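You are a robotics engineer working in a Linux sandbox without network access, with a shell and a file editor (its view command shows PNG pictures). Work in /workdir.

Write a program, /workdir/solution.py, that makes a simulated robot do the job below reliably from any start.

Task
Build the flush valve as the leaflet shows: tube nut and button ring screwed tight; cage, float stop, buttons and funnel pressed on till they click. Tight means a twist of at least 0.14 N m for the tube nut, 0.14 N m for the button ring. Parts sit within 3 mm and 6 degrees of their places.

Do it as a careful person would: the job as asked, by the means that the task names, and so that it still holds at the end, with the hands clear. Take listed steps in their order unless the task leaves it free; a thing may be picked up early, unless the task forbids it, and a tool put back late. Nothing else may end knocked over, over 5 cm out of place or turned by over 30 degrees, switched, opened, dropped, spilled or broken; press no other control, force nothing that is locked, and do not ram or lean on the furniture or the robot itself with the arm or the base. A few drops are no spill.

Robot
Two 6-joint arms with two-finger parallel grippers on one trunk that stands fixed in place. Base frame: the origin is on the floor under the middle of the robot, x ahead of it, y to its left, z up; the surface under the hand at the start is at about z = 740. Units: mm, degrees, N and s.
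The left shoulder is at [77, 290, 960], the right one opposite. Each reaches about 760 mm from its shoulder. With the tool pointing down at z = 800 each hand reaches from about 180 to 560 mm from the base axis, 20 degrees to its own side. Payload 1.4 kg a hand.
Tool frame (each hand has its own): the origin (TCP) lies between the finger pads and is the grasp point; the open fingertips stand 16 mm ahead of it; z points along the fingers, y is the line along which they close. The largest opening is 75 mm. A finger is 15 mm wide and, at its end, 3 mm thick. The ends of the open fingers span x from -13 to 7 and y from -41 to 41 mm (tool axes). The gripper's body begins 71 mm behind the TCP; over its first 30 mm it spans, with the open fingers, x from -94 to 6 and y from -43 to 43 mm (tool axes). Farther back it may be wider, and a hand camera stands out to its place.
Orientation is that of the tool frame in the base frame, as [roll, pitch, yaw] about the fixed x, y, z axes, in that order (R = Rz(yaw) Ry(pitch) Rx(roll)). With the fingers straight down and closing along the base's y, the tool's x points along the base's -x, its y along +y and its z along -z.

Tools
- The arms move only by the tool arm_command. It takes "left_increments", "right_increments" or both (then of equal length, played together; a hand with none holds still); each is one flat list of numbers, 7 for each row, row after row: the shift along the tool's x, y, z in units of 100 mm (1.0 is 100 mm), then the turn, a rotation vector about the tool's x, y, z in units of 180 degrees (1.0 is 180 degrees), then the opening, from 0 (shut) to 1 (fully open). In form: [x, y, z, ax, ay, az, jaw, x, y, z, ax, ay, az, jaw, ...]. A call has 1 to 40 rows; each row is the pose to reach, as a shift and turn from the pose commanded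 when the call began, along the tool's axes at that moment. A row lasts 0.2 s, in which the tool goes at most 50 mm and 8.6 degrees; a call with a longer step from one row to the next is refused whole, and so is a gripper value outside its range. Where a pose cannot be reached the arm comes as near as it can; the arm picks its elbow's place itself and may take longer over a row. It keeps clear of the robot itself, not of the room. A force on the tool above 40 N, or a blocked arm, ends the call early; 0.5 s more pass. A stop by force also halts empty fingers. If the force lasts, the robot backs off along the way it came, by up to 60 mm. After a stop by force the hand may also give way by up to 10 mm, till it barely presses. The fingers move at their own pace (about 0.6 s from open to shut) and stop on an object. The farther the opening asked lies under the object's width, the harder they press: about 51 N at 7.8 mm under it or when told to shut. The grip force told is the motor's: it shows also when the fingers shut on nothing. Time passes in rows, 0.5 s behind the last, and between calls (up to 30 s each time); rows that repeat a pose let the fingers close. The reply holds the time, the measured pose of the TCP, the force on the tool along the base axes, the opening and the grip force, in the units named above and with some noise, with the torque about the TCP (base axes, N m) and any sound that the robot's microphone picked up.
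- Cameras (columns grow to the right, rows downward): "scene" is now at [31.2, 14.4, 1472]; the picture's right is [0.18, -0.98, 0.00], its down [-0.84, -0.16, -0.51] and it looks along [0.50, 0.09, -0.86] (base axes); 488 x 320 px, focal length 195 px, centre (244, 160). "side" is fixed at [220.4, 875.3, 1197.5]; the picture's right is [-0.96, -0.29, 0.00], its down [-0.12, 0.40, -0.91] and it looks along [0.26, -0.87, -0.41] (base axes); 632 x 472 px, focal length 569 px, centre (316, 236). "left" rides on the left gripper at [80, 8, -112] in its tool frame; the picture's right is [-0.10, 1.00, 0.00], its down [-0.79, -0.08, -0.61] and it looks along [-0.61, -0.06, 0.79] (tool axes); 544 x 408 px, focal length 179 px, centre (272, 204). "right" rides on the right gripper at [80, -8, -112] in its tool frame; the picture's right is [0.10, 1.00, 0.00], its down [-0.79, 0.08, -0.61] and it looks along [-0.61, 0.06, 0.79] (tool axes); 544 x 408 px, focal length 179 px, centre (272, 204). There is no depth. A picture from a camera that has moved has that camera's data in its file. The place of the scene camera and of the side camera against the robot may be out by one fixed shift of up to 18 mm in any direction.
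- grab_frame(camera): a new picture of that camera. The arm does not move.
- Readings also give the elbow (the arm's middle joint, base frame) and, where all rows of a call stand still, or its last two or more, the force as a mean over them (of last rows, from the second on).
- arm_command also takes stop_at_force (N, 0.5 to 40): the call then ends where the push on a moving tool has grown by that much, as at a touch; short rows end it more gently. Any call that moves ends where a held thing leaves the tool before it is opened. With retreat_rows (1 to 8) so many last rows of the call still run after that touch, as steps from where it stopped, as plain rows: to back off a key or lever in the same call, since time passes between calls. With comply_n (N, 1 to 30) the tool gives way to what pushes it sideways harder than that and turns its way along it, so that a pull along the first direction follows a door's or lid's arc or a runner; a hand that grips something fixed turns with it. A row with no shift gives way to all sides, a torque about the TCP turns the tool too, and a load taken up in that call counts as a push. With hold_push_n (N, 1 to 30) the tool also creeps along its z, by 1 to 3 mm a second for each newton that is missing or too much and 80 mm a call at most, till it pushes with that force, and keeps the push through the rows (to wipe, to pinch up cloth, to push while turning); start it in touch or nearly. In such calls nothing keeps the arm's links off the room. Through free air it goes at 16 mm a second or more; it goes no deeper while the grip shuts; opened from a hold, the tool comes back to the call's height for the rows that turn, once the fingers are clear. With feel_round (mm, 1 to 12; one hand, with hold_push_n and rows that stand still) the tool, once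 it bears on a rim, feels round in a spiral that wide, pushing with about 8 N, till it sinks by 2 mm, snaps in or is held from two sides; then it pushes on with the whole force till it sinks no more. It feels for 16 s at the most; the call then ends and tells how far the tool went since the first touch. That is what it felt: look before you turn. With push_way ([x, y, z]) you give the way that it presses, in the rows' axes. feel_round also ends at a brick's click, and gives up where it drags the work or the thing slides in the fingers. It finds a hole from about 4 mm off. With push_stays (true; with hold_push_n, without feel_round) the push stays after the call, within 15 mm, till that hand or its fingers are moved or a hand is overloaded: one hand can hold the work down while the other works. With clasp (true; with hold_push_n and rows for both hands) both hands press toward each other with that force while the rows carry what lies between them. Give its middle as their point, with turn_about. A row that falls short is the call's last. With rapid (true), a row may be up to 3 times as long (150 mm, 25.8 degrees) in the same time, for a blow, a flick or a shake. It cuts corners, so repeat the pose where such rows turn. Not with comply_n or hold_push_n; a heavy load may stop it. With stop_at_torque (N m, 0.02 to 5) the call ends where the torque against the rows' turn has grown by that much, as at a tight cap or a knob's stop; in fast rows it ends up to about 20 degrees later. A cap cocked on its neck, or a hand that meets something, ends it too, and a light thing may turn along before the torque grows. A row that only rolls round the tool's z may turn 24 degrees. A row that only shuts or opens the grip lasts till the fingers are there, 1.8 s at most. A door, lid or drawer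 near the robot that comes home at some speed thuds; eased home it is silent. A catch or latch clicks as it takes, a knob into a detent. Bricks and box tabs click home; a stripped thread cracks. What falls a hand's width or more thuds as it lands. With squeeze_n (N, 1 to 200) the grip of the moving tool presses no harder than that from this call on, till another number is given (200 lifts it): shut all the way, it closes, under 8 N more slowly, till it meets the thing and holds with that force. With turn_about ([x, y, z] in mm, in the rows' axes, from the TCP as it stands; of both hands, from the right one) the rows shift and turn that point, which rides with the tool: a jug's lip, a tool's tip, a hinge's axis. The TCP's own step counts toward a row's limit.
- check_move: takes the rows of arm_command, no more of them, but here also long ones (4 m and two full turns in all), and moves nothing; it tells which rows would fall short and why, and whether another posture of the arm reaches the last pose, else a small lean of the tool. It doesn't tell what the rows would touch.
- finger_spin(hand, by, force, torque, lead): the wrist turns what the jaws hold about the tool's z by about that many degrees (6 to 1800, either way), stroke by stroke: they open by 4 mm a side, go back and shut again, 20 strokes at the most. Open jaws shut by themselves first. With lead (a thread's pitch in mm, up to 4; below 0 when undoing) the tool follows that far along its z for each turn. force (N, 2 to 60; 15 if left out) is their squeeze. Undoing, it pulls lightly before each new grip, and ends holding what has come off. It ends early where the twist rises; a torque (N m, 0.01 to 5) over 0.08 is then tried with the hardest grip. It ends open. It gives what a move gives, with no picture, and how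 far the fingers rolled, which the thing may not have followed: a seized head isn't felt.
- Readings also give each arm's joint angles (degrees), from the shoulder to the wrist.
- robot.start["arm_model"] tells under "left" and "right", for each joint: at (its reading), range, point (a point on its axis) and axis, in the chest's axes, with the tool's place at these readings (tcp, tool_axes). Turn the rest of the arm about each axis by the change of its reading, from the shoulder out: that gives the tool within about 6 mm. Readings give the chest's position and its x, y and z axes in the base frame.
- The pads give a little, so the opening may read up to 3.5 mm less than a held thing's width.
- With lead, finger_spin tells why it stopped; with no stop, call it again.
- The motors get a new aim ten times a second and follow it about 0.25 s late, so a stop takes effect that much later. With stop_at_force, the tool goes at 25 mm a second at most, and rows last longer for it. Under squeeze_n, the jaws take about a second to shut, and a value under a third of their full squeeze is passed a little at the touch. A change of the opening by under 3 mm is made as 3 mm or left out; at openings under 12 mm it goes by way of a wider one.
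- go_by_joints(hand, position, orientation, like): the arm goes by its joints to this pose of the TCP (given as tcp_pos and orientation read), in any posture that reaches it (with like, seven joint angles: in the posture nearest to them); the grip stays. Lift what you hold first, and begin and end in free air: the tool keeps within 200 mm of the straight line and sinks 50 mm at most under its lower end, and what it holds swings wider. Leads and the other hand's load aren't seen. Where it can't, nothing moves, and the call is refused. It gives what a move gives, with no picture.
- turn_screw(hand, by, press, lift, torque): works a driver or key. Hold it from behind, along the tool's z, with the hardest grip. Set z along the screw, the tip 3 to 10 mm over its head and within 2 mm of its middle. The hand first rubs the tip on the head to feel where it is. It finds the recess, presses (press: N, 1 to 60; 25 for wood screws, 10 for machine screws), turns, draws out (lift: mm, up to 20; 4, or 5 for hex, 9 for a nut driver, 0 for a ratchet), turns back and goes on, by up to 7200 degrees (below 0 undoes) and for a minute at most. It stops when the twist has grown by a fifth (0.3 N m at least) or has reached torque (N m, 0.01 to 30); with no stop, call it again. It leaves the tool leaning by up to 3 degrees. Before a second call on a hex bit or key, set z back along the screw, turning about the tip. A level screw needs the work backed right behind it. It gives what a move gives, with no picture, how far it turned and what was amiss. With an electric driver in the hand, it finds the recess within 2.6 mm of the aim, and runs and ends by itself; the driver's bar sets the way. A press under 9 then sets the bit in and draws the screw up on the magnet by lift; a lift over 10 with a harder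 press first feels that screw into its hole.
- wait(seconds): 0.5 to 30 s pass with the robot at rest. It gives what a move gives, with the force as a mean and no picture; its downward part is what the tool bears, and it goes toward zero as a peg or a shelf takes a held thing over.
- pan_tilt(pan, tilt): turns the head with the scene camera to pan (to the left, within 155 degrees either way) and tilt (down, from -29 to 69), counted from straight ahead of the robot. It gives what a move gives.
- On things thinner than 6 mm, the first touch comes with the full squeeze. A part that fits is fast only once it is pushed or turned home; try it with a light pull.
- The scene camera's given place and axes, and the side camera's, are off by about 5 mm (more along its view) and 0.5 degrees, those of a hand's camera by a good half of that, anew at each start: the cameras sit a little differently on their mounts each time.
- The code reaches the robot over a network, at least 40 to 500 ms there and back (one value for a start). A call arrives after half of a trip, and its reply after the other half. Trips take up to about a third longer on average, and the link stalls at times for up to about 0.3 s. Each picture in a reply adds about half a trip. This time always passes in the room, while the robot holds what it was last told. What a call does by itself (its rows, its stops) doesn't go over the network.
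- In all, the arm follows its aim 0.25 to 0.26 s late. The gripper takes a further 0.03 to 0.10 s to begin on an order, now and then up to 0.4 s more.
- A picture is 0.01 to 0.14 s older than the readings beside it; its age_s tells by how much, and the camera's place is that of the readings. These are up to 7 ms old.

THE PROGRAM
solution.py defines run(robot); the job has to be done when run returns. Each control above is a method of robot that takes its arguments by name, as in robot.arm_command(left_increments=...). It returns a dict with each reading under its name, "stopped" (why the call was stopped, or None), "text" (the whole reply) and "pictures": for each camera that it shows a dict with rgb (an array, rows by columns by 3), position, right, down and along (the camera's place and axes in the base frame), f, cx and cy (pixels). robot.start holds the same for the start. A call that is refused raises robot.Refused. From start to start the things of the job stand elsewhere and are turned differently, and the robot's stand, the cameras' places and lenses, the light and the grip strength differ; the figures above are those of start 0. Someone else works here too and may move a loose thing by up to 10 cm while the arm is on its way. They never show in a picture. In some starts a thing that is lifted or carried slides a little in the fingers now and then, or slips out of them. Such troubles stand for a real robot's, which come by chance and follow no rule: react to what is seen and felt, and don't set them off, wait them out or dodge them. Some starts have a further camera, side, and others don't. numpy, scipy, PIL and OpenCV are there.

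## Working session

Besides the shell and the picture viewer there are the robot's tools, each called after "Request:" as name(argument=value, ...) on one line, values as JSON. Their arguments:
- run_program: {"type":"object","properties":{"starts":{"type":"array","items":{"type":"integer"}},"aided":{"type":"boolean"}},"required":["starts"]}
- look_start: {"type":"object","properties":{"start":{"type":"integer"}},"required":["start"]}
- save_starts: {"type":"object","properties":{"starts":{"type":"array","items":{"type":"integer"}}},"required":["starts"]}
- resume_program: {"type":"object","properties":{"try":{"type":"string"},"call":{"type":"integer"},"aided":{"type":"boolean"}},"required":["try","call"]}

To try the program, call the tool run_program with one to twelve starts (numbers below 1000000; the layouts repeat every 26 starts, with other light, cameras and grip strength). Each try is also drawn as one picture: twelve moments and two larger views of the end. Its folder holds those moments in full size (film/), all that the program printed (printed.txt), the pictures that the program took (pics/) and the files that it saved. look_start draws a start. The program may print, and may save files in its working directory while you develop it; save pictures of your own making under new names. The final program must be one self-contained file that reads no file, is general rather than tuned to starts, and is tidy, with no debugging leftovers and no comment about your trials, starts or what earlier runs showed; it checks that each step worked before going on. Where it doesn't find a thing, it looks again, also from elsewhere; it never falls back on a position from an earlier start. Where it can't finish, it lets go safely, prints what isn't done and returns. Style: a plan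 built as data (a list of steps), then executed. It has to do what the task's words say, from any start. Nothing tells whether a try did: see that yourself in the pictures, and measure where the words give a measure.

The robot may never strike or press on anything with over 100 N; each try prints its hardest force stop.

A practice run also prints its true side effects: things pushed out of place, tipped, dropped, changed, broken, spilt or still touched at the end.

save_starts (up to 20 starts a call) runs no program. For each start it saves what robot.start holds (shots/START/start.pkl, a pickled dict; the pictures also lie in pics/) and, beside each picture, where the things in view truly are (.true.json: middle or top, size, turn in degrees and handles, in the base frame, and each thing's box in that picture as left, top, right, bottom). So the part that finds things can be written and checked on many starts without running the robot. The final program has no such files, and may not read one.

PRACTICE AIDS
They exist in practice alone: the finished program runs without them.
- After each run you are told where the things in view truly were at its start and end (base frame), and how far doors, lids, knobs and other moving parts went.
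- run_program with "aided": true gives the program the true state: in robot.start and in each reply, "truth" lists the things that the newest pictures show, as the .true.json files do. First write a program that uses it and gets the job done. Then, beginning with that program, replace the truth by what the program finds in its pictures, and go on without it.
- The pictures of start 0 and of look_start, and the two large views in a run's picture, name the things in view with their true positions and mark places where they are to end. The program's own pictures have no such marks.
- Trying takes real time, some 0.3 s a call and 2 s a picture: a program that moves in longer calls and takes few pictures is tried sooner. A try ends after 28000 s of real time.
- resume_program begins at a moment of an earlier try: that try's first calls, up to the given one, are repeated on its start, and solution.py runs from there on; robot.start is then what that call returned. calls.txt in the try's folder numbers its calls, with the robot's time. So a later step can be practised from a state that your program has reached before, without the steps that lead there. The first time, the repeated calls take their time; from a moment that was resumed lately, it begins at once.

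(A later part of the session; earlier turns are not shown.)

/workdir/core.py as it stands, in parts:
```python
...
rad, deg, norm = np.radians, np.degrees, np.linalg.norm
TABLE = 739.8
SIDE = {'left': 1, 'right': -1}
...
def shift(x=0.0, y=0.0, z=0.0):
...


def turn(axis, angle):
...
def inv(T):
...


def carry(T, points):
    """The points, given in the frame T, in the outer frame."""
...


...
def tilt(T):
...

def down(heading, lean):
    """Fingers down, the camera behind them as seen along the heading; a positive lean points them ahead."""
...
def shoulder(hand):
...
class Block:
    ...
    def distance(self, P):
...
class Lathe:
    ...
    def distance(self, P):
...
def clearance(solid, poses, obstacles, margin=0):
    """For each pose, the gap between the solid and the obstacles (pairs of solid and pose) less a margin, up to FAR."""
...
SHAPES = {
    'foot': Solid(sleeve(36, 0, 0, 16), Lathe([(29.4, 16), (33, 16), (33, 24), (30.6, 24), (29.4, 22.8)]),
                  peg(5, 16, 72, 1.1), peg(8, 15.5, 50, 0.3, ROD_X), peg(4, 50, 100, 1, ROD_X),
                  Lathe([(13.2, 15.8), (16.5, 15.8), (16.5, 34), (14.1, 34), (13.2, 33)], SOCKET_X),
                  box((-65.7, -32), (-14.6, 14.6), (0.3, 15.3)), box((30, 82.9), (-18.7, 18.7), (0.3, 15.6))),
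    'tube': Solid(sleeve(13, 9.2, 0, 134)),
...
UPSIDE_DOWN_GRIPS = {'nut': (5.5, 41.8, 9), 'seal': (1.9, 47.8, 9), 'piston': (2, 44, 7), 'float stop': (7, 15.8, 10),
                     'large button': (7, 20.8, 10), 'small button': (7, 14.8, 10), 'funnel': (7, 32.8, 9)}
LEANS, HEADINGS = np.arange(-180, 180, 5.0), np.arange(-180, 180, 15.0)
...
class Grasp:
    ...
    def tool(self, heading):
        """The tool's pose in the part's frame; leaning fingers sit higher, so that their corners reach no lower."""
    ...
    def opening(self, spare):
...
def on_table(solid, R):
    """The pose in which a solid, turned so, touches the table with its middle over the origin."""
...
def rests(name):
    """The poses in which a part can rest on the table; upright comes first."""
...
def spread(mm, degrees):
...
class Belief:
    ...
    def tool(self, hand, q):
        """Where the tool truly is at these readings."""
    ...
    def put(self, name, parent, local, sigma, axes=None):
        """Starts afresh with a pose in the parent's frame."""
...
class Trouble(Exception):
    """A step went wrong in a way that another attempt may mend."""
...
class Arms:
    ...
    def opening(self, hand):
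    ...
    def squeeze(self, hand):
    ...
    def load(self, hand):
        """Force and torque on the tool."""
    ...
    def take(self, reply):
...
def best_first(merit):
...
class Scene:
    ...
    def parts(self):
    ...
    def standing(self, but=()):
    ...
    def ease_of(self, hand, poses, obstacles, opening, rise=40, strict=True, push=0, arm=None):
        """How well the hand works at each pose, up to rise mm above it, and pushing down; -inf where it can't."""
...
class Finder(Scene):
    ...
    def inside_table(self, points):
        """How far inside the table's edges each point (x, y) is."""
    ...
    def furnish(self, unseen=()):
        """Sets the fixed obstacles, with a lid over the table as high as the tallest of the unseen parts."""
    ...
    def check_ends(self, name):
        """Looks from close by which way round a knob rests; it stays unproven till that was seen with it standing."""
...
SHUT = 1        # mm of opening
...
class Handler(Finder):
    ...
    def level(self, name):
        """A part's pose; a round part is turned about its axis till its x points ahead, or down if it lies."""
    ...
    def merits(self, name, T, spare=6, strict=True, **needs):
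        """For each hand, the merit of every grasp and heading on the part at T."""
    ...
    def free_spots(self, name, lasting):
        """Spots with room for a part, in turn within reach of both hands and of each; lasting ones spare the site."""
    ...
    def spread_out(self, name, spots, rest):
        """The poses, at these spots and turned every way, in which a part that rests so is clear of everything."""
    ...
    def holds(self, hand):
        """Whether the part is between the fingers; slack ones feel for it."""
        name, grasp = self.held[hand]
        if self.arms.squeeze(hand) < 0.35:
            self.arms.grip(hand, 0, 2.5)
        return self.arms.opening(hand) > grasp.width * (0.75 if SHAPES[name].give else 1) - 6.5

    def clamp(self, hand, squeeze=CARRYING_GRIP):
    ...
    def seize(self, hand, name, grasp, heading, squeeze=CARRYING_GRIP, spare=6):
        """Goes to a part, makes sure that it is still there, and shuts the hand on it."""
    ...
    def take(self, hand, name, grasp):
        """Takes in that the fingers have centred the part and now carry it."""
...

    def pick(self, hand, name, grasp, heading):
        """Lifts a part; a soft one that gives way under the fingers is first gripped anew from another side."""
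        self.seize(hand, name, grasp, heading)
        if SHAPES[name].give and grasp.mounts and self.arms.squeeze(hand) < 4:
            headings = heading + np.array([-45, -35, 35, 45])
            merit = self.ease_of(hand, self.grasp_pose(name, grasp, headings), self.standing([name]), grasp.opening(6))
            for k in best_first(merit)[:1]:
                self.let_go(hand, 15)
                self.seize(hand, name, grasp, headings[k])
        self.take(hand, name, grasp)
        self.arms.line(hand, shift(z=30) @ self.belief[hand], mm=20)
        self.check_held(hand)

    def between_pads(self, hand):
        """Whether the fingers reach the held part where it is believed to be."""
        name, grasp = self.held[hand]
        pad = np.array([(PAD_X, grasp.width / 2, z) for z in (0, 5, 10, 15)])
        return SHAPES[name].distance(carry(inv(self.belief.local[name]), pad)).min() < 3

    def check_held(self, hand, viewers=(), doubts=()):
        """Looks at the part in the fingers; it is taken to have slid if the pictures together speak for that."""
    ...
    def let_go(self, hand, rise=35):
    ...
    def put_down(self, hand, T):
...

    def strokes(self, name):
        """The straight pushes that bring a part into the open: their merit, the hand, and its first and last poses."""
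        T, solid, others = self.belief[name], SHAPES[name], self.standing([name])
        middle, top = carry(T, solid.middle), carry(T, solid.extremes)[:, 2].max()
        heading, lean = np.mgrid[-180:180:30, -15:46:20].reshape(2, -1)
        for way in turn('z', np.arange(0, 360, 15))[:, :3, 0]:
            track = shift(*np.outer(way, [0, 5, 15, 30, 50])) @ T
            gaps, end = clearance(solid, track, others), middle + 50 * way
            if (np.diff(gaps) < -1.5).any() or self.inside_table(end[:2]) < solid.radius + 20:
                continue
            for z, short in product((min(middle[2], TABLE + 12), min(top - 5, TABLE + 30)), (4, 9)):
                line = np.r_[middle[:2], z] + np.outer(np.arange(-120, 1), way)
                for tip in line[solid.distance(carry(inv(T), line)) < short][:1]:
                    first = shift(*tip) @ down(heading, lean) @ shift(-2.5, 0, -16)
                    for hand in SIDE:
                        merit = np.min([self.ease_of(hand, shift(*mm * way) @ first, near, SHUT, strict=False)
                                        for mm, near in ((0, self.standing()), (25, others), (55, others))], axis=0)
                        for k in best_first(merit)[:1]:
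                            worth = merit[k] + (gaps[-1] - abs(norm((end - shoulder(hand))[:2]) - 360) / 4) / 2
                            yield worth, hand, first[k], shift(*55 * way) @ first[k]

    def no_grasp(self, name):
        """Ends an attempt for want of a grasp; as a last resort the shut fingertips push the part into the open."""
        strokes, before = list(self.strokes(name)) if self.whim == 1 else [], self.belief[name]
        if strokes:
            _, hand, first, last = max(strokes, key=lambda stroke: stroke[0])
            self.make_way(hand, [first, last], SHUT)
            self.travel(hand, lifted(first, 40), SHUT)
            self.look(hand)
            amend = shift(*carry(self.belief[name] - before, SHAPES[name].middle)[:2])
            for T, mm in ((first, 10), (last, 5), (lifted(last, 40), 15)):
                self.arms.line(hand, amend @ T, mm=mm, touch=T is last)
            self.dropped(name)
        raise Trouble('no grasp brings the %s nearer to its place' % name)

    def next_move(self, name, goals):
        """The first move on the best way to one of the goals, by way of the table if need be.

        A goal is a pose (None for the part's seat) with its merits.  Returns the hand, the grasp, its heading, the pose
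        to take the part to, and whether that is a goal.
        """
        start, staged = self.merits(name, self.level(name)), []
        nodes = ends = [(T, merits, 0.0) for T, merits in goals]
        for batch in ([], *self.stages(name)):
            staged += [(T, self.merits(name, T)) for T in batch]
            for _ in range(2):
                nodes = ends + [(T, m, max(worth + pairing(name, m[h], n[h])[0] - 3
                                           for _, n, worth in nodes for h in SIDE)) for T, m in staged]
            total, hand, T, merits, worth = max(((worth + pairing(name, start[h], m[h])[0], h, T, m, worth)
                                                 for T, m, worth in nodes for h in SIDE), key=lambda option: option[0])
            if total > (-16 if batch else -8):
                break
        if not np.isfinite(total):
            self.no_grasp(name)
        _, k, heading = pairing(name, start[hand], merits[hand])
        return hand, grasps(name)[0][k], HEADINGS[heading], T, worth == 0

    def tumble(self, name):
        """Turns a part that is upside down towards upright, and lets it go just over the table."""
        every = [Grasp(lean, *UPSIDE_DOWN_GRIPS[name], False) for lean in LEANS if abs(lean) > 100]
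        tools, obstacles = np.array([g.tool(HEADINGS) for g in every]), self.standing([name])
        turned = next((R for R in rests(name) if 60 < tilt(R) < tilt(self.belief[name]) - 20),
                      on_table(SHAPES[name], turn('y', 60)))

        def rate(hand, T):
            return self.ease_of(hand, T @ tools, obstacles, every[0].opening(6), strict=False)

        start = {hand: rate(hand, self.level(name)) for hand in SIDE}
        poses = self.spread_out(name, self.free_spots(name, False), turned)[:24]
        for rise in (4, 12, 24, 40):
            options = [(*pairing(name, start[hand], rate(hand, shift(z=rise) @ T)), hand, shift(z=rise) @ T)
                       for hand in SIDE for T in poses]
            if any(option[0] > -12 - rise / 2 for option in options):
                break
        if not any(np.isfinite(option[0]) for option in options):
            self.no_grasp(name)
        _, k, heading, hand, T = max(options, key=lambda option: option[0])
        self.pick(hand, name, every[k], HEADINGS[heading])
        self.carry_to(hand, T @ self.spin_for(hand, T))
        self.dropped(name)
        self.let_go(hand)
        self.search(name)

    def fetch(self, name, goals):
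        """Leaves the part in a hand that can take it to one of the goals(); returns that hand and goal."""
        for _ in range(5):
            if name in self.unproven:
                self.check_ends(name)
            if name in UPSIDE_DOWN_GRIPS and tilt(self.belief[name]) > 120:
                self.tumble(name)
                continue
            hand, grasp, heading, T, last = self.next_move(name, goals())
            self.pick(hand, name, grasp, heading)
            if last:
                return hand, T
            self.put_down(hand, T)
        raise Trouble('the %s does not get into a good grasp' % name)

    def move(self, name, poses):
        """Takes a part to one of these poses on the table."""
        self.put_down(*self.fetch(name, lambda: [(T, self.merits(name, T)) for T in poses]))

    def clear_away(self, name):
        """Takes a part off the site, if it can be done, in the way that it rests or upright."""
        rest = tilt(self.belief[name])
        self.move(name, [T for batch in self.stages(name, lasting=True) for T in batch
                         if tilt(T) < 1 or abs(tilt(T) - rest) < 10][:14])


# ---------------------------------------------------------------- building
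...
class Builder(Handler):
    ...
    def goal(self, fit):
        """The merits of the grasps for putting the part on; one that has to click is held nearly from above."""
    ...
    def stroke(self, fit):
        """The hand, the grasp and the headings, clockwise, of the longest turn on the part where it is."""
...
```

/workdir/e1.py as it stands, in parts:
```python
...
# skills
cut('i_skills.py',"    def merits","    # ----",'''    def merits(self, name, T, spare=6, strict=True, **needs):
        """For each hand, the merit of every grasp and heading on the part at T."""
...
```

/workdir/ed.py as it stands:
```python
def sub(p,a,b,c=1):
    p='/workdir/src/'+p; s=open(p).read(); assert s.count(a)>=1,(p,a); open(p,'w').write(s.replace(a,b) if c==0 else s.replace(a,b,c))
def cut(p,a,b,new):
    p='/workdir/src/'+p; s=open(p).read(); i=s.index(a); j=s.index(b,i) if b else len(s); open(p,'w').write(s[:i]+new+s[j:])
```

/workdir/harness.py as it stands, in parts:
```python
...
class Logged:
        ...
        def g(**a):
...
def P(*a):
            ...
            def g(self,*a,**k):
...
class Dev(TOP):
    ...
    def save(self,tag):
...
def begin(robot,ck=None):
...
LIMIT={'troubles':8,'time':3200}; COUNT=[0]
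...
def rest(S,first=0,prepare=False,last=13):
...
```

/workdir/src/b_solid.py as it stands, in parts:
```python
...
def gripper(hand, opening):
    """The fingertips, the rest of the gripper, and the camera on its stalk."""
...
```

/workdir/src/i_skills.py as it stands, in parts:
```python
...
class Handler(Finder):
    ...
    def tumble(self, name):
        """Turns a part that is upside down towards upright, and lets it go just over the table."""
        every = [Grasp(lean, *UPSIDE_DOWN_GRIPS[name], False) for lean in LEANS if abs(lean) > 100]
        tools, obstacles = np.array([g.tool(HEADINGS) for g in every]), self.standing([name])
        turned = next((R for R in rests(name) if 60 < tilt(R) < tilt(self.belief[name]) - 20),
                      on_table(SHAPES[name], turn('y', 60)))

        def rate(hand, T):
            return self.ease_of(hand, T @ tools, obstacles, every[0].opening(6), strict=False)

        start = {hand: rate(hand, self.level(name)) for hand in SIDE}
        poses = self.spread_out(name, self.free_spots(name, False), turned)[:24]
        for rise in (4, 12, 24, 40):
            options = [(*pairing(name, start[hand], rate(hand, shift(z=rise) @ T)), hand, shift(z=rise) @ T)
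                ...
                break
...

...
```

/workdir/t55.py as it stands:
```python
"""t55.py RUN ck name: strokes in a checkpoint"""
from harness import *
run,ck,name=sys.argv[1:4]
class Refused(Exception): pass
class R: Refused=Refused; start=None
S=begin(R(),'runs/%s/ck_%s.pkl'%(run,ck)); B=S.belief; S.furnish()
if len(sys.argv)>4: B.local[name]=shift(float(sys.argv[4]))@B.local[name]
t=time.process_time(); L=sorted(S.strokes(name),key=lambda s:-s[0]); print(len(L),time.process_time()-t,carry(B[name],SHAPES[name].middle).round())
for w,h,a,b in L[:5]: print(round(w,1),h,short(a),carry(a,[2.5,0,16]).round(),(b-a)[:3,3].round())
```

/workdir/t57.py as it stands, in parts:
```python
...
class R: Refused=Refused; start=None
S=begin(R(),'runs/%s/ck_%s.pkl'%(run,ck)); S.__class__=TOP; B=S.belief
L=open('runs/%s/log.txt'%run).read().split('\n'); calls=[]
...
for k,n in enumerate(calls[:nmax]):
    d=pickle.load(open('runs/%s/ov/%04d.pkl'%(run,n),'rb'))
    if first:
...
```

View /workdir/v/a.png

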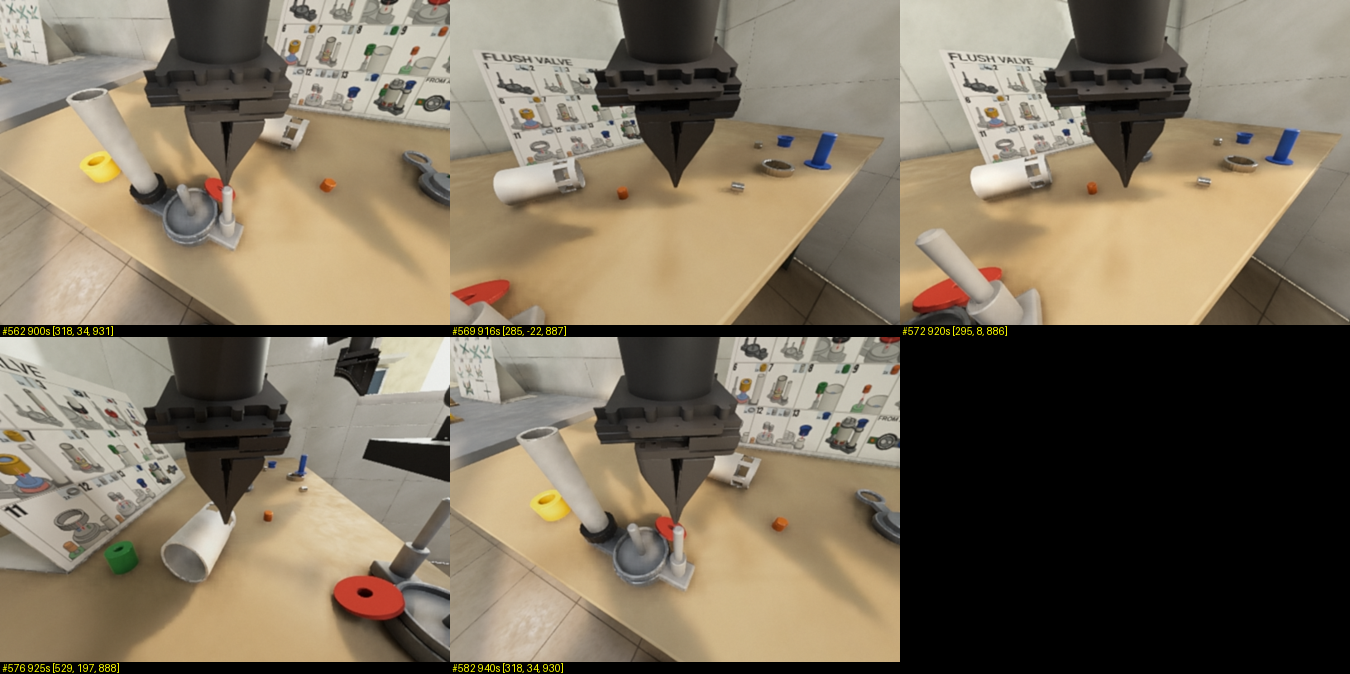

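```bash
cd /workdir && python3 - <<'EOF'
from ed import *
f='i_skills.py'
sub(f,'''        return self.arms.opening(hand) > grasp.width * (0.75 if SHAPES[name].give else 1) - 6.5
''','''        return self.arms.opening(hand) > (7 if SHAPES[name].give else grasp.width - 6.5)
''')
cut(f,'''    def pick(self, hand, name, grasp, heading):''','''    def between_pads(self, hand):''','''    def lift(self, hand):
        self.take(hand, *self.held[hand])
        self.arms.line(hand, shift(z=30) @ self.belief[hand], mm=20)
        self.check_held(hand)

''')
sub(f,'''    def next_move(self, name, goals):
        """The first move on the best way to one of the goals, by way of the table if need be.

        A goal is a pose (None for the part's seat) with its merits.  Returns the hand, the grasp, its heading, the pose
        to take the part to, and whether that is a goal.
        """
        start, staged = self.merits(name, self.level(name)), []
        nodes = ends = [(T, merits, 0.0) for T, merits in goals]
''','''    def next_move(self, name, goals, shunned):
        """The first move on the best way to one of the goals, by way of the table if need be.

        A goal is a pose (None for the part's seat) with its merits.  Headings along or across the shunned ones count
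        less.  Returns the hand, the grasp, its heading, the pose to take the part to, and whether that is a goal.
        """
        dislike = sum(3 * (1 + np.cos(rad(4 * (HEADINGS - heading)))) ** 2 for heading in shunned)
        start = {hand: merit - dislike for hand, merit in self.merits(name, self.level(name)).items()}
        staged = []
        nodes = ends = [(T, merits, 0.0) for T, merits in goals]
''')
sub(f,'''        self.pick(hand, name, every[k], HEADINGS[heading])
''','''        self.seize(hand, name, every[k], HEADINGS[heading])
        self.lift(hand)
''')
cut(f,'''    def fetch(self, name, goals):''','''    def move(self, name, poses):''','''    def fetch(self, name, goals):
        """Leaves the part in a hand that can take it to one of the goals(); returns that hand and goal.

        Rubber that gives way under the fingers would slip out of them, so it is gripped anew from another side.
        """
        yielding = []
        for _ in range(8):
            if name in self.unproven:
                self.check_ends(name)
            if name in UPSIDE_DOWN_GRIPS and tilt(self.belief[name]) > 120:
                self.tumble(name)
                continue
            hand, grasp, heading, T, last = self.next_move(name, goals(), yielding)
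            self.seize(hand, name, grasp, heading)
            if SHAPES[name].give and self.arms.squeeze(hand) < 4.5 and len(yielding) < 2:
                yielding.append(heading)
                self.let_go(hand)
                continue
            self.lift(hand)
            if last:
                return hand, T
            self.put_down(hand, T)
            yielding = []
        raise Trouble('the %s does not get into a good grasp' % name)

''')
cut(f,'''    def strokes(self, name):''','''    def no_grasp(self, name):''','''    def strokes(self, name):
        """The straight pushes that bring a part into the open: their merit, the hand, and its first and last poses."""
        T, solid, others = self.belief[name], SHAPES[name], self.standing([name])
        middle = carry(T, solid.middle)
        heading, lean = np.mgrid[-180:180:30, -15:46:20].reshape(2, -1)
        for way in turn('z', np.arange(0, 360, 15))[:, :3, 0]:
            track = shift(*np.outer(way, [0, 5, 15, 30, 50])) @ T
            gaps, end = clearance(solid, track, others), middle + 50 * way
            if (np.diff(gaps) < -1.5).any() or self.inside_table(end[:2]) < solid.radius + 20:
                continue
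            for height, short in product((5, 12, 20, 30), (4, 9)):
                line = np.r_[middle[:2], TABLE + height] + np.outer(np.arange(-120, 1), way)
                near, over = (solid.distance(carry(inv(T), line + [0, 0, z])) for z in (0, 4))
                for tip in line[np.minimum(near, over) < short][:int(over.min() < 0)]:
                    first = shift(*tip) @ down(heading, lean) @ shift(-2.5, 0, -16)
                    for hand in SIDE:
                        merit = np.min([self.ease_of(hand, shift(*mm * way) @ first, solids, SHUT, strict=False)
                                        for mm, solids in ((0, self.standing()), (25, others), (55, others))], axis=0)
                        for k in best_first(merit)[:1]:
                            room = gaps[-1] - abs(norm((end - shoulder(hand))[:2]) - 360) / 4
                            yield merit[k] + room / 2 - height / 5, hand, first[k], shift(*55 * way) @ first[k]

''')
sub(f,'''max(strokes, key=lambda stroke: stroke[0])''','''max(strokes, key=lambda stroke: stroke[0] + self.random.normal())''')
EOF
python3 -c "import dv"; grep -n "self.pick\|def distance" -A0 core.py; sed -n '/    def distance/,/^$/p' src/b_solid.py | head -60; python3 t55.py 038_start124 seal seal; ls runs/038_start121/*.pkl
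```

```text
175:    def distance(self, P):
--
218:    def distance(self, P):
--
311:    def distance(self, P):
    def distance(self, P):
        return (P @ self.planes[:, :3].T + self.planes[:, 3]).max(-1)

    def distance(self, P):
        r, z = np.hypot(P[..., 0] - self.at[0], P[..., 1] - self.at[1]), P[..., 2]
        bore, nearest = self.profile[:, 0].min() or -99, np.inf
        for radius, low, high in self.bands:
            a, b = np.maximum(r - radius, bore - r), np.maximum(z - high, low - z)
            nearest = np.minimum(nearest, np.hypot(a.clip(0), b.clip(0)) + np.maximum(a, b).clip(None, 0))
        return nearest

    def distance(self, P):
        return np.min([p.distance(P) for p in self.pieces], axis=0)

runs/038_start121/ck_foot.pkl
runs/038_start121/ck_nut.pkl
runs/038_start121/ck_seal.pkl
runs/038_start121/ck_survey.pkl
runs/038_start121/ck_tube.pkl
runs/038_start121/tour.pklTraceback (most recent call last):
  File "/workdir/t55.py", line 8, in <module>
    t=time.process_time(); L=sorted(S.strokes(name),key=lambda s:-s[0]); print(len(L),time.process_time()-t,carry(B[name],SHAPES[name].middle).round())
                             ~~~~~~^^^^^^^^^^^^^^^^^^^^^^^^^^^^^^^^^^^^
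  File "/workdir/core.py", line 2126, in strokes
    T, solid, others = self.belief[name], SHAPES[name], self.standing([name])
                       ~~~~~~~~~~~^^^^^^
  File "/workdir/core.py", line 840, in __getitem__
    return np.eye(4) if name is None else self[self.parent[name]] @ self.local[name]
                                               ~~~~~~~~~~~^^^^^^
KeyError: 'seal'
```

```bash
cd /workdir && cat > t55.py <<'EOF'
"""t55.py RUN ck name [ov]: strokes in a checkpoint"""
from harness import *
run,ck,name=sys.argv[1:4]
class Refused(Exception): pass
class R: Refused=Refused; start=None
S=begin(R(),'runs/%s/ck_%s.pkl'%(run,ck)); B=S.belief; S.furnish()
if len(sys.argv)>4:
    A=pickle.load(open('runs/%s/ov/%04d.pkl'%(run,int(sys.argv[4])),'rb'))['after']; B.put(name,None,A[name],spread(1,1))
    for n in S.parts():
        if n!=name and not B.parent[n]: B.local[n]=A[n]
t=time.process_time(); L=sorted(S.strokes(name),key=lambda s:-s[0]); print(len(L),time.process_time()-t,carry(B[name],SHAPES[name].middle).round(),B[name][:3,2].round(2),'foot',short(B['foot']))
for w,h,a,b in L[:6]: print(round(w,1),h,short(a),carry(a,[2.5,0,16]).round(),(b-a)[:3,3].round())
EOF
python3 t55.py 038_start124 seal seal 576; grep -n -E 'FOUND tube|Trouble' runs/038_start121/log.txt | head; awk '$1>=195 && $1<=240' runs/038_start121/log.txt | grep  -E '#[0-9]+ arm|look' | cut -c1-150
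```

```text
29 8.127075897 [413.  92. 751.] [-0.48  0.3  -0.82] foot T(367,108,740;yaw 89 tilt 0)
-0.3 left T(392,70,768;yaw 180 tilt 175) [391.  70. 752.] [39. 39.  0.]
-1.2 left T(398,64,768;yaw 180 tilt 175) [397.  64. 752.] [28. 48.  0.]
-2.0 left T(401,59,760;yaw 120 tilt 165) [397.  65. 745.] [28. 48.  0.]
-3.4 left T(388,77,776;yaw -150 tilt 175) [387.  77. 760.] [48. 28.  0.]
-3.6 left T(395,73,768;yaw 180 tilt 175) [394.  73. 752.] [39. 39.  0.]
-4.6 left T(406,119,776;yaw 150 tilt 175) [405. 120. 760.] [ 14. -53.   0.]
207: 128.2 PRINT Trouble: INJECTED: the held thing left the tool
256: 161.4 FOUND tube T(612,-187,753;yaw 150 tilt 90) trust 1.2 TRUE ([640.0, -127.0, 753.0], 90)
261: 161.4 PRINT Trouble: no grasp brings the tube nearer to its place
271: 180.4 PRINT Trouble: no grasp brings the tube nearer to its place
288: 200.6 PRINT Trouble: no grasp brings the tube nearer to its place
323: 222.3 FOUND tube T(612,-200,753;yaw -37 tilt 90) trust 1.3 TRUE ([642.0, -140.0, 753.0], 90)
337: 238.2 PRINT Trouble: no grasp brings the tube nearer to its place
1101: 820.1 PRINT Trouble: INJECTED: the held thing left the tool
1283: 967.9 PRINT Trouble: cannot find the seal
1473:1114.0 PRINT Trouble: cannot find the seal
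 195.9     #88 arm r rows 7  651.7 -69.6 775.6 F -2 -0 0 M -0.02 0.07 -0.08 jaw 0.0 44.2  
 199.1     #89 arm r rows 13  639.1 -121.7 774.6 F -9 -2 1 M 0.03 -0.09 0.04 jaw 0.0 44.4  
 200.6     #90 arm r rows 5  637.7 -123.7 813.5 F 4 2 -1 M -0.02 0.00 -0.01 jaw 0.0 44.1  
 201.6     #91 arm r rows 2  638.7 -123.4 830.3 F 0 1 -1 M -0.01 -0.05 0.03 jaw 0.0 44.8  
 205.8     #92 arm r rows 18  196.5 -445.3 1001.5 F -1 2 -2 M 0.01 -0.09 0.06 jaw 0.0 44.8  
 210.8     #93 arm r rows 21  337.6 -269.3 934.4 F 0 -1 1 M -0.03 0.01 -0.02 jaw 0.0 44.6  
 210.8   look r #94 foot:61 nuut:79 seal:86 pion:85 riat:92 cage:43 siat:94 flop:78 bung:90 laon:74 smon:49 fuel:84 cpu 0.4
 210.8   look r #94 foot:61 tube:82 nuut:79 seal:86 pion:85 riat:92 cage:43 siat:94 flop:78 bung:90 laon:75 smon:49 fuel:83 cpu 0.3
 213.7     #95 arm r rows 5  411.5 -227.0 927.4 F -2 -1 -0 M -0.02 -0.03 -0.02 jaw 0.0 44.3  
 213.7   look r #96 foot:59 tube:87 nuut:82 seal:82 pion:80 riat:94 cage:37 siat:96 flop:77 bung:88 laon:72 smon:56 fuel:100 cpu 0.4
 213.7   look r #96 foot:59 tube:87 nuut:82 seal:82 pion:81 riat:94 cage:37 siat:96 flop:77 bung:89 laon:72 smon:59 fuel:100 cpu 0.3
 216.7     #97 arm r rows 5  384.9 -123.9 912.9 F -3 -3 0 M 0.00 0.06 0.04 jaw 0.0 44.6  
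 216.7   look r #98 tube:92 nuut:73 seal:88 pion:86 riat:93 cage:40 siat:92 flop:76 bung:36 laon:84 smon:49 cpu 0.3
 216.7   look r #98 tube:92 nuut:73 seal:88 pion:87 riat:94 cage:40 siat:93 flop:75 bung:34 laon:82 smon:52 cpu 0.4
 222.3     #99 arm r rows 17  599.1 -388.2 951.5 F -4 1 -1 M 0.00 -0.02 0.00 jaw 0.0 44.5  
 222.3   look r #100 tube:75 cage:44 coer:95 laon:86 cpu 0.1
 222.3   look r #100 tube:76 cage:44 coer:95 laon:86 cpu 0.1
 228.2     #101 arm r rows 1 {'squeeze_n': 200} 599.2 -388.3 951.6 F -3 1 -1 M -0.02 0.00 0.02 jaw 0.0 44.8  
 231.0     #102 arm r rows 11  651.0 -89.1 810.5 F -10 -3 1 M 0.04 -0.06 -0.07 jaw 0.0 44.8  
 231.0   look r #104 tube:77 pion:52 riat:85 cage:28 siat:86 laon:0 cpu 0.5
 233.5     #105 arm r rows 6  650.6 -91.3 781.4 F 8 2 -2 M -0.01 0.10 -0.04 jaw 0.0 44.3  
 236.7     #106 arm r rows 13  640.6 -140.6 782.7 F 3 -0 -0 M 0.00 0.00 0.03 jaw 0.0 44.4  
 238.2     #107 arm r rows 5  639.4 -141.8 821.8 F -2 -0 -1 M 0.01 0.00 -0.01 jaw 0.0 44.4  
```

```bash
cd /workdir && cat exp_resume.py; sed -n '150,$p' harness.py; grep checkpoint runs/038_start12[34]/log.txt; tail -2 runs/038_start124/calls.txt
```

```text
import sys; sys.path.insert(0,'/workdir')
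from harness import *
def run(robot):
    S=begin(robot,'/workdir/runs/030_start67/ck_tube.pkl')
    try:
        fit=PLAN[1]; S.focus=fit
        S.search(fit.part)
        hand,_=S.fetch(fit.part,lambda:[(None,S.goal(fit))])
        try: v=S.bring_on(hand,fit); S.leave(hand,fit,v)
        except Trouble as t: print(t); S.free_hands(fit)
    except Exception: S.save('fail'); P(traceback.format_exc()); print(traceback.format_exc()[-200:])
core.find_furniture=ff
def rest(S,first=0,prepare=False,last=13):
    undone,fit=list(PLAN[first:last]),None
    if not prepare or S.attempt(S.prepare):
        if prepare: S.save('foot')
        for fit in PLAN[first:last]:
            S.focus=fit; ok=S.attempt(S.mount,fit); S.save(fit.part)
            if ok: undone.remove(fit)
            elif S.belief.parent.get(fit.part)!=fit.base: break
    S.withdraw(fit); core.print('UNDONE',[f.part for f in undone],'calls',S.robot.n,'cpu %.0f'%time.process_time())
runs/038_start123/log.txt:  47.7 == checkpoint survey call 34
runs/038_start123/log.txt: 249.3 == checkpoint foot call 127
runs/038_start123/log.txt: 334.1 == checkpoint tube call 191
runs/038_start123/log.txt: 775.0 == checkpoint nut call 502
runs/038_start123/log.txt:1226.2 == checkpoint seal call 706
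runs/038_start124/log.txt:  40.6 == checkpoint survey call 32
runs/038_start124/log.txt: 235.9 == checkpoint foot call 140
runs/038_start124/log.txt: 280.4 == checkpoint tube call 182
runs/038_start124/log.txt: 793.0 == checkpoint nut call 513
runs/038_start124/log.txt:1237.2 == checkpoint seal call 687
687 1237.2 s arm_command
688 1241.5 s arm_command
```

```bash
cd /workdir && cat > exp_resume.py <<'EOF'
import sys; sys.path.insert(0,'/workdir')
from harness import *
def run(robot):
    S=begin(robot,'/workdir/runs/038_start124/ck_seal.pkl'); LIMIT.update(troubles=24,time=4200)
    try: rest(S,2,False,4)
    except Exception: S.save('fail'); P(traceback.format_exc()); print(traceback.format_exc()[-200:])
EOF
cp exp_resume.py solution.py
```

```text
(no output)
```

Request:
resume_program(try="038_start124", call=687, aided=true)

```text
start 124: the program ran to its end; ended at 3173 s after 1123 calls; force stops 0; side effects: none; picture: runs/039_start124/film.png
truly, at the start (base frame, mm): valve foot middle [602.0, 217.0, 790.0], turned -28.0 degrees; valve seal middle [444.0, -150.0, 747.0], turned -59.0 degrees; valve piston middle [462.0, 26.0, 774.0], turned 93.0 degrees; ring float middle [380.0, 290.0, 755.0], turned 130.0 degrees; overflow tube middle [617.0, -325.0, 807.0], turned -87.0 degrees; side float middle [686.0, 91.0, 754.0], turned -144.0 degrees; valve cover middle [587.0, -200.0, 755.0], turned 16.0 degrees; tube nut middle [340.0, -158.0, 747.0], turned -121.0 degrees; valve cage middle [589.0, 49.0, 768.0], turned 172.0 degrees; float stop middle [500.0, -51.0, 748.0], turned 101.0 degrees; button ring middle [397.0, -332.0, 747.0], turned -100.0 degrees; large flush button middle [497.0, -439.0, 749.0], turned 3.0 degrees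; small flush button middle [401.0, -212.0, 747.0], turned -143.0 degrees; overflow funnel middle [460.0, -510.0, 753.0], turned 56.0 degrees
truly, at the end (base frame, mm): valve foot middle [374.0, 117.0, 790.0], turned 89.0 degrees; valve seal middle [362.0, -44.0, 747.0], turned -6.0 degrees; valve piston middle [357.0, -422.0, 774.0], turned -104.0 degrees; ring float middle [380.0, 290.0, 755.0], turned 130.0 degrees; overflow tube middle [375.0, 172.0, 823.0], turned -47.0 degrees; side float middle [686.0, 91.0, 754.0], turned -144.0 degrees; valve cover middle [587.0, -200.0, 755.0], turned 16.0 degrees; tube nut middle [374.0, 172.0, 772.0], turned -166.0 degrees; valve cage middle [589.0, 49.0, 768.0], turned 172.0 degrees; float stop middle [500.0, -51.0, 748.0], turned 101.0 degrees; button ring middle [397.0, -332.0, 747.0], turned -100.0 degrees; large flush button middle [497.0, -439.0, 749.0], turned 3.0 degrees; small flush button middle [401.0, -212.0, 747.0], turned -143.0 degrees; overflow funnel middle [460.0, -510.0, 753.0], turned 56.0 degrees
1256 Trouble: no grasp brings the seal nearer to its place
1256 Trouble: no grasp brings the seal nearer to its place
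1264 Trouble: no grasp brings the seal nearer to its place
1290 Trouble: no grasp brings the seal nearer to its place
1594 Trouble: the seal does not get into a good grasp
1997 Trouble: the seal does not get into a good grasp
2286 Trouble: the seal does not get into a good grasp
2563 Trouble: the seal does not get into a good grasp
2860 Trouble: the seal does not get into a good grasp
3163 Trouble: the seal does not get into a good grasp
3173 UNDONE ['seal', 'piston'] calls 1810 cpu 407
```

```bash
cd /workdir && cp sol_v1.py solution.py; awk '$1>=1264 && $1<=1420' runs/039_start124/log.txt | grep -E 'FOUND|> seize|> tumble|Trouble|squeeze_n|> travel.*T\(.*7[5-9]' | cut -c1-150; grep FOUND runs/039_start124/log.txt | cut -c1-120 | sed -n '1,60p' | awk '{print $1,$4,$5,$6,$7,$NF}' | tr '\n' '|'
```

```text
1277.5     #702 arm l rows 1 {'squeeze_n': 200} 204.4 445.4 1003.8 F 1 0 0 M -0.01 -0.05 0.00 jaw 0.0 26.3  
1290.4 PRINT Trouble: no grasp brings the seal nearer to its place
1302.6 FOUND seal T(429,126,754;yaw -180 tilt 180) trust 2.1 TRUE ([435.0, 126.0, 747.0], 180)
1302.6 > tumble seal
1302.6 > seize left seal G(h1.9 l-165) -180.00
1302.6 > travel left T(428,126,784;yaw 180 tilt 165) 60
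1307.0     #717 arm l rows 1 {'squeeze_n': 200} 531.1 273.8 852.8 F 2 -0 -0 M 0.01 0.00 0.00 jaw 60.5 0.2  
1315.7     #723 arm l rows 1 {'squeeze_n': 35} 431.8 125.2 760.8 F 0 -0 0 M -0.01 -0.01 0.00 jaw 22.7 30.2  
1317.1 > travel left T(470,279,767;yaw 90 tilt 160)
1327.9     #729 arm l rows 1 {'squeeze_n': 200} 473.4 280.4 765.1 F -1 0 -0 M -0.01 0.00 0.02 jaw 55.7 0.0  
1334.5 FOUND seal T(470,289,754;yaw -180 tilt 180) trust 1.3 TRUE ([475.0, 289.0, 747.0], 180)
1334.5 > tumble seal
1334.5 > seize left seal G(h1.9 l165) -90.00
1334.5 > travel left T(470,286,784;yaw 90 tilt 165) 60
1338.3     #734 arm l rows 1 {'squeeze_n': 200} 612.2 350.7 820.5 F 3 1 0 M 0.01 -0.09 0.00 jaw 59.6 0.1  
1347.5     #741 arm l rows 1 {'squeeze_n': 35} 473.1 285.2 757.1 F 2 -0 1 M -0.09 -0.03 -0.01 jaw 22.4 30.2  
1348.9 > travel left T(346,-45,767;yaw -180 tilt 160)
1359.2     #748 arm l rows 1 {'squeeze_n': 200} 351.8 -49.1 770.0 F -1 2 -0 M -0.03 0.00 0.00 jaw 55.4 0.1  
1360.6 > travel right T(527,-147,836;yaw 90 tilt 179)
1364.5 > travel right T(543,-121,839;yaw 90 tilt 179)
1367.3 FOUND seal T(360,-43,754;yaw 180 tilt 180) trust 1.4 TRUE ([367.0, -44.0, 747.0], 180)
1367.3 > tumble seal
1367.3 > seize left seal G(h1.9 l-165) -120.00
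1367.3 > travel left T(359,-42,784;yaw 120 tilt 165) 60
1371.5     #754 arm l rows 1 {'squeeze_n': 200} 353.9 -49.8 807.1 F -2 2 -1 M -0.03 -0.01 -0.01 jaw 59.4 0.0  
1380.5     #761 arm l rows 1 {'squeeze_n': 35} 362.2 -47.1 764.3 F -1 1 1 M -0.01 0.14 -0.11 jaw 22.4 30.1  
1382.0 > travel left T(470,278,768;yaw 90 tilt 160)
1393.2     #768 arm l rows 1 {'squeeze_n': 200} 475.0 278.2 768.3 F -3 1 1 M 0.02 -0.03 0.04 jaw 56.6 0.1  
1405.0 FOUND seal T(470,290,754;yaw -180 tilt 180) trust 2.5 TRUE ([475.0, 290.0, 747.0], 180)
1405.0 > tumble seal
1405.0 > seize left seal G(h1.9 l-165) 150.00
1405.0 > travel left T(470,290,784;yaw -150 tilt 165) 60
1409.7     #776 arm l rows 1 {'squeeze_n': 200} 332.0 256.7 836.4 F 2 1 -0 M -0.04 0.02 0.00 jaw 60.5 0.1  
1419.5     #782 arm l rows 1 {'squeeze_n': 35} 473.2 288.3 760.6 F 0 0 1 M -0.05 0.06 -0.07 jaw 22.7 30.2  
1255.6 T(416,90,757;yaw -31 tilt 145) 147)|1302.6 T(429,126,754;yaw -180 tilt 180) 180)|1334.5 T(470,289,754;yaw -180 tilt 180) 180)|1367.3 T(360,-43,754;yaw 180 tilt 180) 180)|1405.0 T(470,290,754;yaw -180 tilt 180) 180)|1442.7 T(468,304,754;yaw 180 tilt 180) 180)|1475.8 T(470,304,754;yaw -180 tilt 180) 177)|1516.8 T(358,-43,754;yaw 180 tilt 180) 180)|1559.9 T(470,291,754;yaw 180 tilt 180) 180)|1594.3 T(468,305,754;yaw -180 tilt 180) 180)|1745.7 T(471,307,754;yaw -180 tilt 180) 180)|1777.4 T(468,306,754;yaw 180 tilt 180) 180)|1811.7 T(469,306,754;yaw -180 tilt 180) 180)|1847.4 T(359,-43,754;yaw -180 tilt 180) 179)|1884.3 T(470,290,754;yaw 180 tilt 180) 180)|1926.4 T(356,-43,754;yaw -180 tilt 180) 180)|1958.3 T(471,289,754;yaw 180 tilt 180) 180)|1997.2 T(469,306,754;yaw 180 tilt 180) 180)|2043.1 T(472,303,754;yaw 180 tilt 180) 179)|2081.1 T(468,305,754;yaw 180 tilt 180) 180)|2109.2 T(468,306,754;yaw 180 tilt 180) 180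)|2142.3 T(470,306,754;yaw -180 tilt 180) 180)|2181.1 T(468,305,754;yaw -180 tilt 180) 176)|2215.0 T(470,307,754;yaw 180 tilt 180) 180)|2249.8 T(469,307,754;yaw -180 tilt 180) 180)|2286.0 T(467,308,754;yaw -180 tilt 180) 180)|2319.2 T(470,305,754;yaw -180 tilt 180) 177)|2353.1 T(358,-40,754;yaw 180 tilt 180) 175)|2394.6 T(470,287,754;yaw 180 tilt 180) 180)|2426.7 T(356,-43,754;yaw 180 tilt 180) 180)|2463.6 T(469,288,754;yaw 180 tilt 180) 180)|2498.0 T(469,306,754;yaw -180 tilt 180) 180)|2528.1 T(470,305,754;yaw -180 tilt 180) 180)|2563.1 T(471,302,754;yaw 180 tilt 180) 180)|2602.9 T(470,308,754;yaw -180 tilt 180) 180)|2641.4 T(470,305,754;yaw -180 tilt 180) 180)|2677.7 T(469,307,754;yaw -180 tilt 180) 180)|2716.8 T(355,-42,754;yaw 180 tilt 180) 180)|2754.6 T(473,289,754;yaw -180 tilt 180) 180)|2792.2 T(469,303,754;yaw 180 tilt 180) 180)|2822.9 T(468,306,754;yaw 180 tilt 180) 180)|2860.5 T(356,-40,754;yaw -180 tilt 180) 180)|2904.3 T(468,289,754;yaw -180 tilt 180) 179)|2941.9 T(361,-43,754;yaw -180 tilt 180) 180)|2979.1 T(470,289,754;yaw 180 tilt 180) 180)|3016.8 T(356,-43,754;yaw -180 tilt 180) 180)|3058.4 T(474,288,754;yaw 180 tilt 180) 179)|3093.0 T(358,-44,754;yaw -180 tilt 180) 180)|3131.5 T(473,287,754;yaw 180 tilt 180) 180)|3162.8 T(355,-42,754;yaw 180 tilt 180) 180)|
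```

```bash
cd /workdir && cat > t62.py <<'EOF'
from harness import *
class Refused(Exception): pass
class R: Refused=Refused; start=None
S=begin(R(),'runs/039_start124/ck_seal.pkl'); B=S.belief; S.furnish(); name='seal'
for n in SHAPES: print(n,[round(tilt(R)) for R in rests(n)],end='; ')
print()
print([ (s.corners.min(0).round(),s.corners.max(0).round()) for s in gripper('left',60)])
every=[Grasp(lean,*UPSIDE_DOWN_GRIPS[name],False) for lean in LEANS if abs(lean)>100]
tools,obs=np.array([g.tool(HEADINGS) for g in every]),S.standing([name])
def rate(h,T): return S.ease_of(h,T@tools,obs,60,strict=False)
print(short(B[name]))
for h in SIDE:
    m=rate(h,S.level(name)).max(1); print(h,'pick',[(int(g.lean),round(x,1)) for g,x in zip(every,m.tolist()) if np.isfinite(x)])
for t in (60,70):
  turned=on_table(SHAPES[name],turn('y',t)); poses=S.spread_out(name,S.free_spots(name,False),turned)[:24]
  for rise in (4,12,24,40):
    m=np.max([rate(h,shift(z=rise)@T).max(1) for h in SIDE for T in poses],axis=0); print(t,rise,[(int(g.lean),round(x,1)) for g,x in zip(every,m.tolist()) if np.isfinite(x)])
EOF
python3 t62.py; grep -n "FINGER\b\|def gripper" -A8 src/b_solid.py | sed -n 1,60p
```

```text
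foot [0]; tube [0, 90, 180]; nut [0, 90, 180]; seal [0, 180, 145]; piston [0, 180, 100]; ring float [0, 90, 180]; cage [0, 90, 180]; side float [0, 90, 180]; float stop [0, 90, 180]; cover [0]; button ring [0, 90, 180]; large button [0, 180, 90]; small button [0, 90, 180]; funnel [0, 180, 80]; 
[(array([-30., -38., -13.]), array([ 7., 38., 16.])), (array([ -94.,  -53., -190.]), array([  8.,  53., -13.])), (array([ -20.,  -10., -135.]), array([  99.,   21., -105.]))]
T(355,-42,754;yaw 180 tilt 180)
left pick [(-180, -1.2), (-175, -1.2), (-170, -1.3), (-165, -1.3), (-160, -1.5), (-155, -1.6), (-150, -1.8), (-145, -2.0), (-140, -2.2), (-135, -2.5), (-130, -2.9), (145, -4.9), (150, -1.9), (155, -1.6), (160, -1.5), (165, -1.4), (170, -1.3), (175, -1.2)]
right pick [(-180, -1.2), (-175, -1.2), (-170, -1.3), (-165, -1.3), (-160, -1.5), (-155, -1.6), (-150, -1.8), (-145, -2.0), (-140, -2.2), (-135, -2.5), (-130, -2.9), (145, -4.8), (150, -1.9), (155, -1.6), (160, -1.5), (165, -1.3), (170, -1.3), (175, -1.2)]
60 4 [(105, -2.5), (110, -2.8), (115, -3.4)]
60 12 [(-105, -3.8), (105, -2.5), (110, -2.8), (115, -3.1), (120, -4.6)]
60 24 [(-110, -3.4), (-105, -2.5), (105, -2.5), (110, -2.8), (115, -3.1), (120, -3.5), (125, -5.3)]
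60 40 [(-120, -4.2), (-115, -3.2), (-110, -2.9), (-105, -2.5), (105, -2.5), (110, -2.8), (115, -3.1), (120, -3.5), (125, -3.8), (130, -5.0)]
70 4 [(-110, -2.8), (-105, -2.0), (105, -2.0), (110, -2.2), (115, -2.5), (120, -2.8), (125, -3.2)]
70 12 [(-115, -3.3), (-110, -2.2), (-105, -2.0), (105, -2.0), (110, -2.2), (115, -2.5), (120, -2.8), (125, -3.1), (130, -4.4)]
70 24 [(-125, -10.5), (-120, -3.2), (-115, -2.5), (-110, -2.2), (-105, -2.0), (105, -2.0), (110, -2.2), (115, -2.5), (120, -2.8), (125, -3.1), (130, -3.5), (135, -4.9)]
70 40 [(-130, -4.1), (-125, -3.1), (-120, -2.9), (-115, -2.5), (-110, -2.2), (-105, -2.0), (105, -2.0), (110, -2.2), (115, -2.5), (120, -2.8), (125, -3.1), (130, -3.5), (135, -3.8), (140, -4.6)]
190:FINGER = (((7.3, 16, 2.4), (-2, 16, 2.4), (-13, 6, 4.3), (-30, -12.8, 7.8), (7, -12.8, 7.8)),
191-          ((7, -12.8, 7.8), (-30, -12.8, 7.8), (-66, -47, 22), (7, -47, 22)))
192-
193-
194-class Fingers:
195-    """The outline of both fingers as the hand's own camera sees it; it tells how the camera sits on its mount."""
196-    LINE = np.array([(-43.95, 1.98, -30), (-15.04, 0.07, 2.39), (-0.78, 0.08, 16), (7.42, 1.77, 16),
197-                     (6.56, 7.8, -12.79), (7.05, 15.79, -33)])
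198-    give = 0.0
--
219:def gripper(hand, opening):
220-    """The fingertips, the rest of the gripper, and the camera on its stalk."""
221-    y, half = 8 * SIDE[hand], opening / 2 + 23
222:    return (Solid(*finger_blocks(opening, FINGER[0])),
223:            Solid(*finger_blocks(opening, FINGER[1]), box((-92, 8), (-half, half), (-60, -45)),
224-                  box((-94, 8), (-46, 46), (-86, -58)), sleeve(30, 0, -190, -86, -44)),
225-            Solid(box((-20, 75), (-10, 10), (-128, -112)), box((70, 99), (y - 13, y + 13), (-135, -105))))
226-
227-
228:MITTEN = Solid(Block([(x, s * (37.5 + thick), z) for x, z, thick in FINGER[0] + FINGER[1] for s in (-1, 1)]))
229-ARM_LINKS = ((3, Solid(box((-34, 34), (-38, 38), (-75, 32)), box((0, 90), (-33, 33), (-108, -38)))),
230-             (2, Solid(Block([(x, y, z + h) for x, z in ((0, 60), (275, 60)) for y in (-38, 38) for h in (-38, 36)]))),
231-             (1, Solid(box((-46, 46), (-52, 52), (-40, 315)))))
232-TRUNK = Solid(box((-300, 165), (-390, 390), (700, 895)), box((-80, 40), (-50, 50), (895, 1500)),
233-              *(box((5, 115), (y - 55, y + 55), (895, 1000)) for y in (-300, 300)))
234-FAR, ARM_MARGIN = 30.0, 18.0
235-
236-
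```

```bash
cd /workdir && python3 - <<'EOF'
from ed import *
f='i_skills.py'
sub(f,'''        turned = next((R for R in rests(name) if 60 < tilt(R) < tilt(self.belief[name]) - 20),
                      on_table(SHAPES[name], turn('y', 60)))
''','''        turned = next((R for R in rests(name) if 60 < tilt(R) < 110), on_table(SHAPES[name], turn('y', 68)))
''')
sub(f,'''for rise in (4, 12, 24, 40):''','''for rise in (4, 12, 24, 32, 40, 48):''')
sub(f,'''        """Turns a part that is upside down towards upright, and lets it go just over the table."""''','''        """Turns a part that is upside down on its side or, if it can't lie so, further; lets it go over the table."""''')
EOF
python3 -c "import dv"; sed -i 's/for t in (60,70)/for t in (68,)/; s/for rise in (4,12,24,40)/for rise in (24,32,40,48)/' t62.py; python3 t62.py | tail -4
cat > exp_resume.py <<'EOF'
import sys; sys.path.insert(0,'/workdir')
from harness import *
def run(robot):
    S=begin(robot,'/workdir/runs/038_start124/ck_seal.pkl'); LIMIT.update(troubles=6,time=1500)
    try: rest(S,2,False,3)
    except Exception: S.save('fail'); P(traceback.format_exc()); print(traceback.format_exc()[-200:])
EOF
cp exp_resume.py solution.py
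```

```text
68 24 [(-120, -4.0), (-115, -2.6), (-110, -2.3), (-105, -2.1), (105, -2.1), (110, -2.3), (115, -2.6), (120, -2.9), (125, -3.2), (130, -3.7), (135, -13.1)]
68 32 [(-125, -4.5), (-120, -3.0), (-115, -2.6), (-110, -2.3), (-105, -2.1), (105, -2.1), (110, -2.3), (115, -2.6), (120, -2.9), (125, -3.2), (130, -3.6), (135, -4.5)]
68 40 [(-130, -5.3), (-125, -3.3), (-120, -3.0), (-115, -2.7), (-110, -2.3), (-105, -2.1), (105, -2.1), (110, -2.3), (115, -2.6), (120, -2.9), (125, -3.2), (130, -3.6), (135, -4.0), (140, -6.0)]
68 48 [(-135, -5.7), (-130, -3.9), (-125, -3.2), (-120, -3.1), (-115, -2.7), (-110, -2.3), (-105, -2.1), (105, -2.1), (110, -2.3), (115, -2.6), (120, -2.9), (125, -3.2), (130, -3.6), (135, -4.0), (140, -4.6), (145, -14.1)]
```

Request:
resume_program(try="038_start124", call=687, aided=true)

```text
start 124: the program ran to its end; ended at 1400 s after 101 calls; force stops 0; side effects: none; picture: runs/040_start124/film.png
truly, at the start (base frame, mm): valve foot middle [602.0, 217.0, 790.0], turned -28.0 degrees; valve seal middle [444.0, -150.0, 747.0], turned -59.0 degrees; valve piston middle [462.0, 26.0, 774.0], turned 93.0 degrees; ring float middle [380.0, 290.0, 755.0], turned 130.0 degrees; overflow tube middle [617.0, -325.0, 807.0], turned -87.0 degrees; side float middle [686.0, 91.0, 754.0], turned -144.0 degrees; valve cover middle [587.0, -200.0, 755.0], turned 16.0 degrees; tube nut middle [340.0, -158.0, 747.0], turned -121.0 degrees; valve cage middle [589.0, 49.0, 768.0], turned 172.0 degrees; float stop middle [500.0, -51.0, 748.0], turned 101.0 degrees; button ring middle [397.0, -332.0, 747.0], turned -100.0 degrees; large flush button middle [497.0, -439.0, 749.0], turned 3.0 degrees; small flush button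 middle [401.0, -212.0, 747.0], turned -143.0 degrees; overflow funnel middle [460.0, -510.0, 753.0], turned 56.0 degrees
truly, at the end (base frame, mm): valve foot middle [376.0, 115.0, 790.0], turned 91.0 degrees; valve seal middle [376.0, 106.0, 763.0], turned -46.0 degrees; valve piston middle [357.0, -422.0, 774.0], turned -104.0 degrees; ring float middle [380.0, 290.0, 755.0], turned 130.0 degrees; overflow tube middle [375.0, 170.0, 823.0], turned -45.0 degrees; side float middle [686.0, 91.0, 754.0], turned -144.0 degrees; valve cover middle [587.0, -200.0, 755.0], turned 16.0 degrees; tube nut middle [375.0, 170.0, 772.0], turned -165.0 degrees; valve cage middle [589.0, 49.0, 768.0], turned 172.0 degrees; float stop middle [500.0, -51.0, 748.0], turned 101.0 degrees; button ring middle [397.0, -332.0, 747.0], turned -100.0 degrees; large flush button middle [497.0, -439.0, 749.0], turned 3.0 degrees; small flush button middle [401.0, -212.0, 747.0], turned -143.0 degrees; overflow funnel middle [460.0, -510.0, 753.0], turned 56.0 degrees
1400 UNDONE [] calls 788 cpu 32
```

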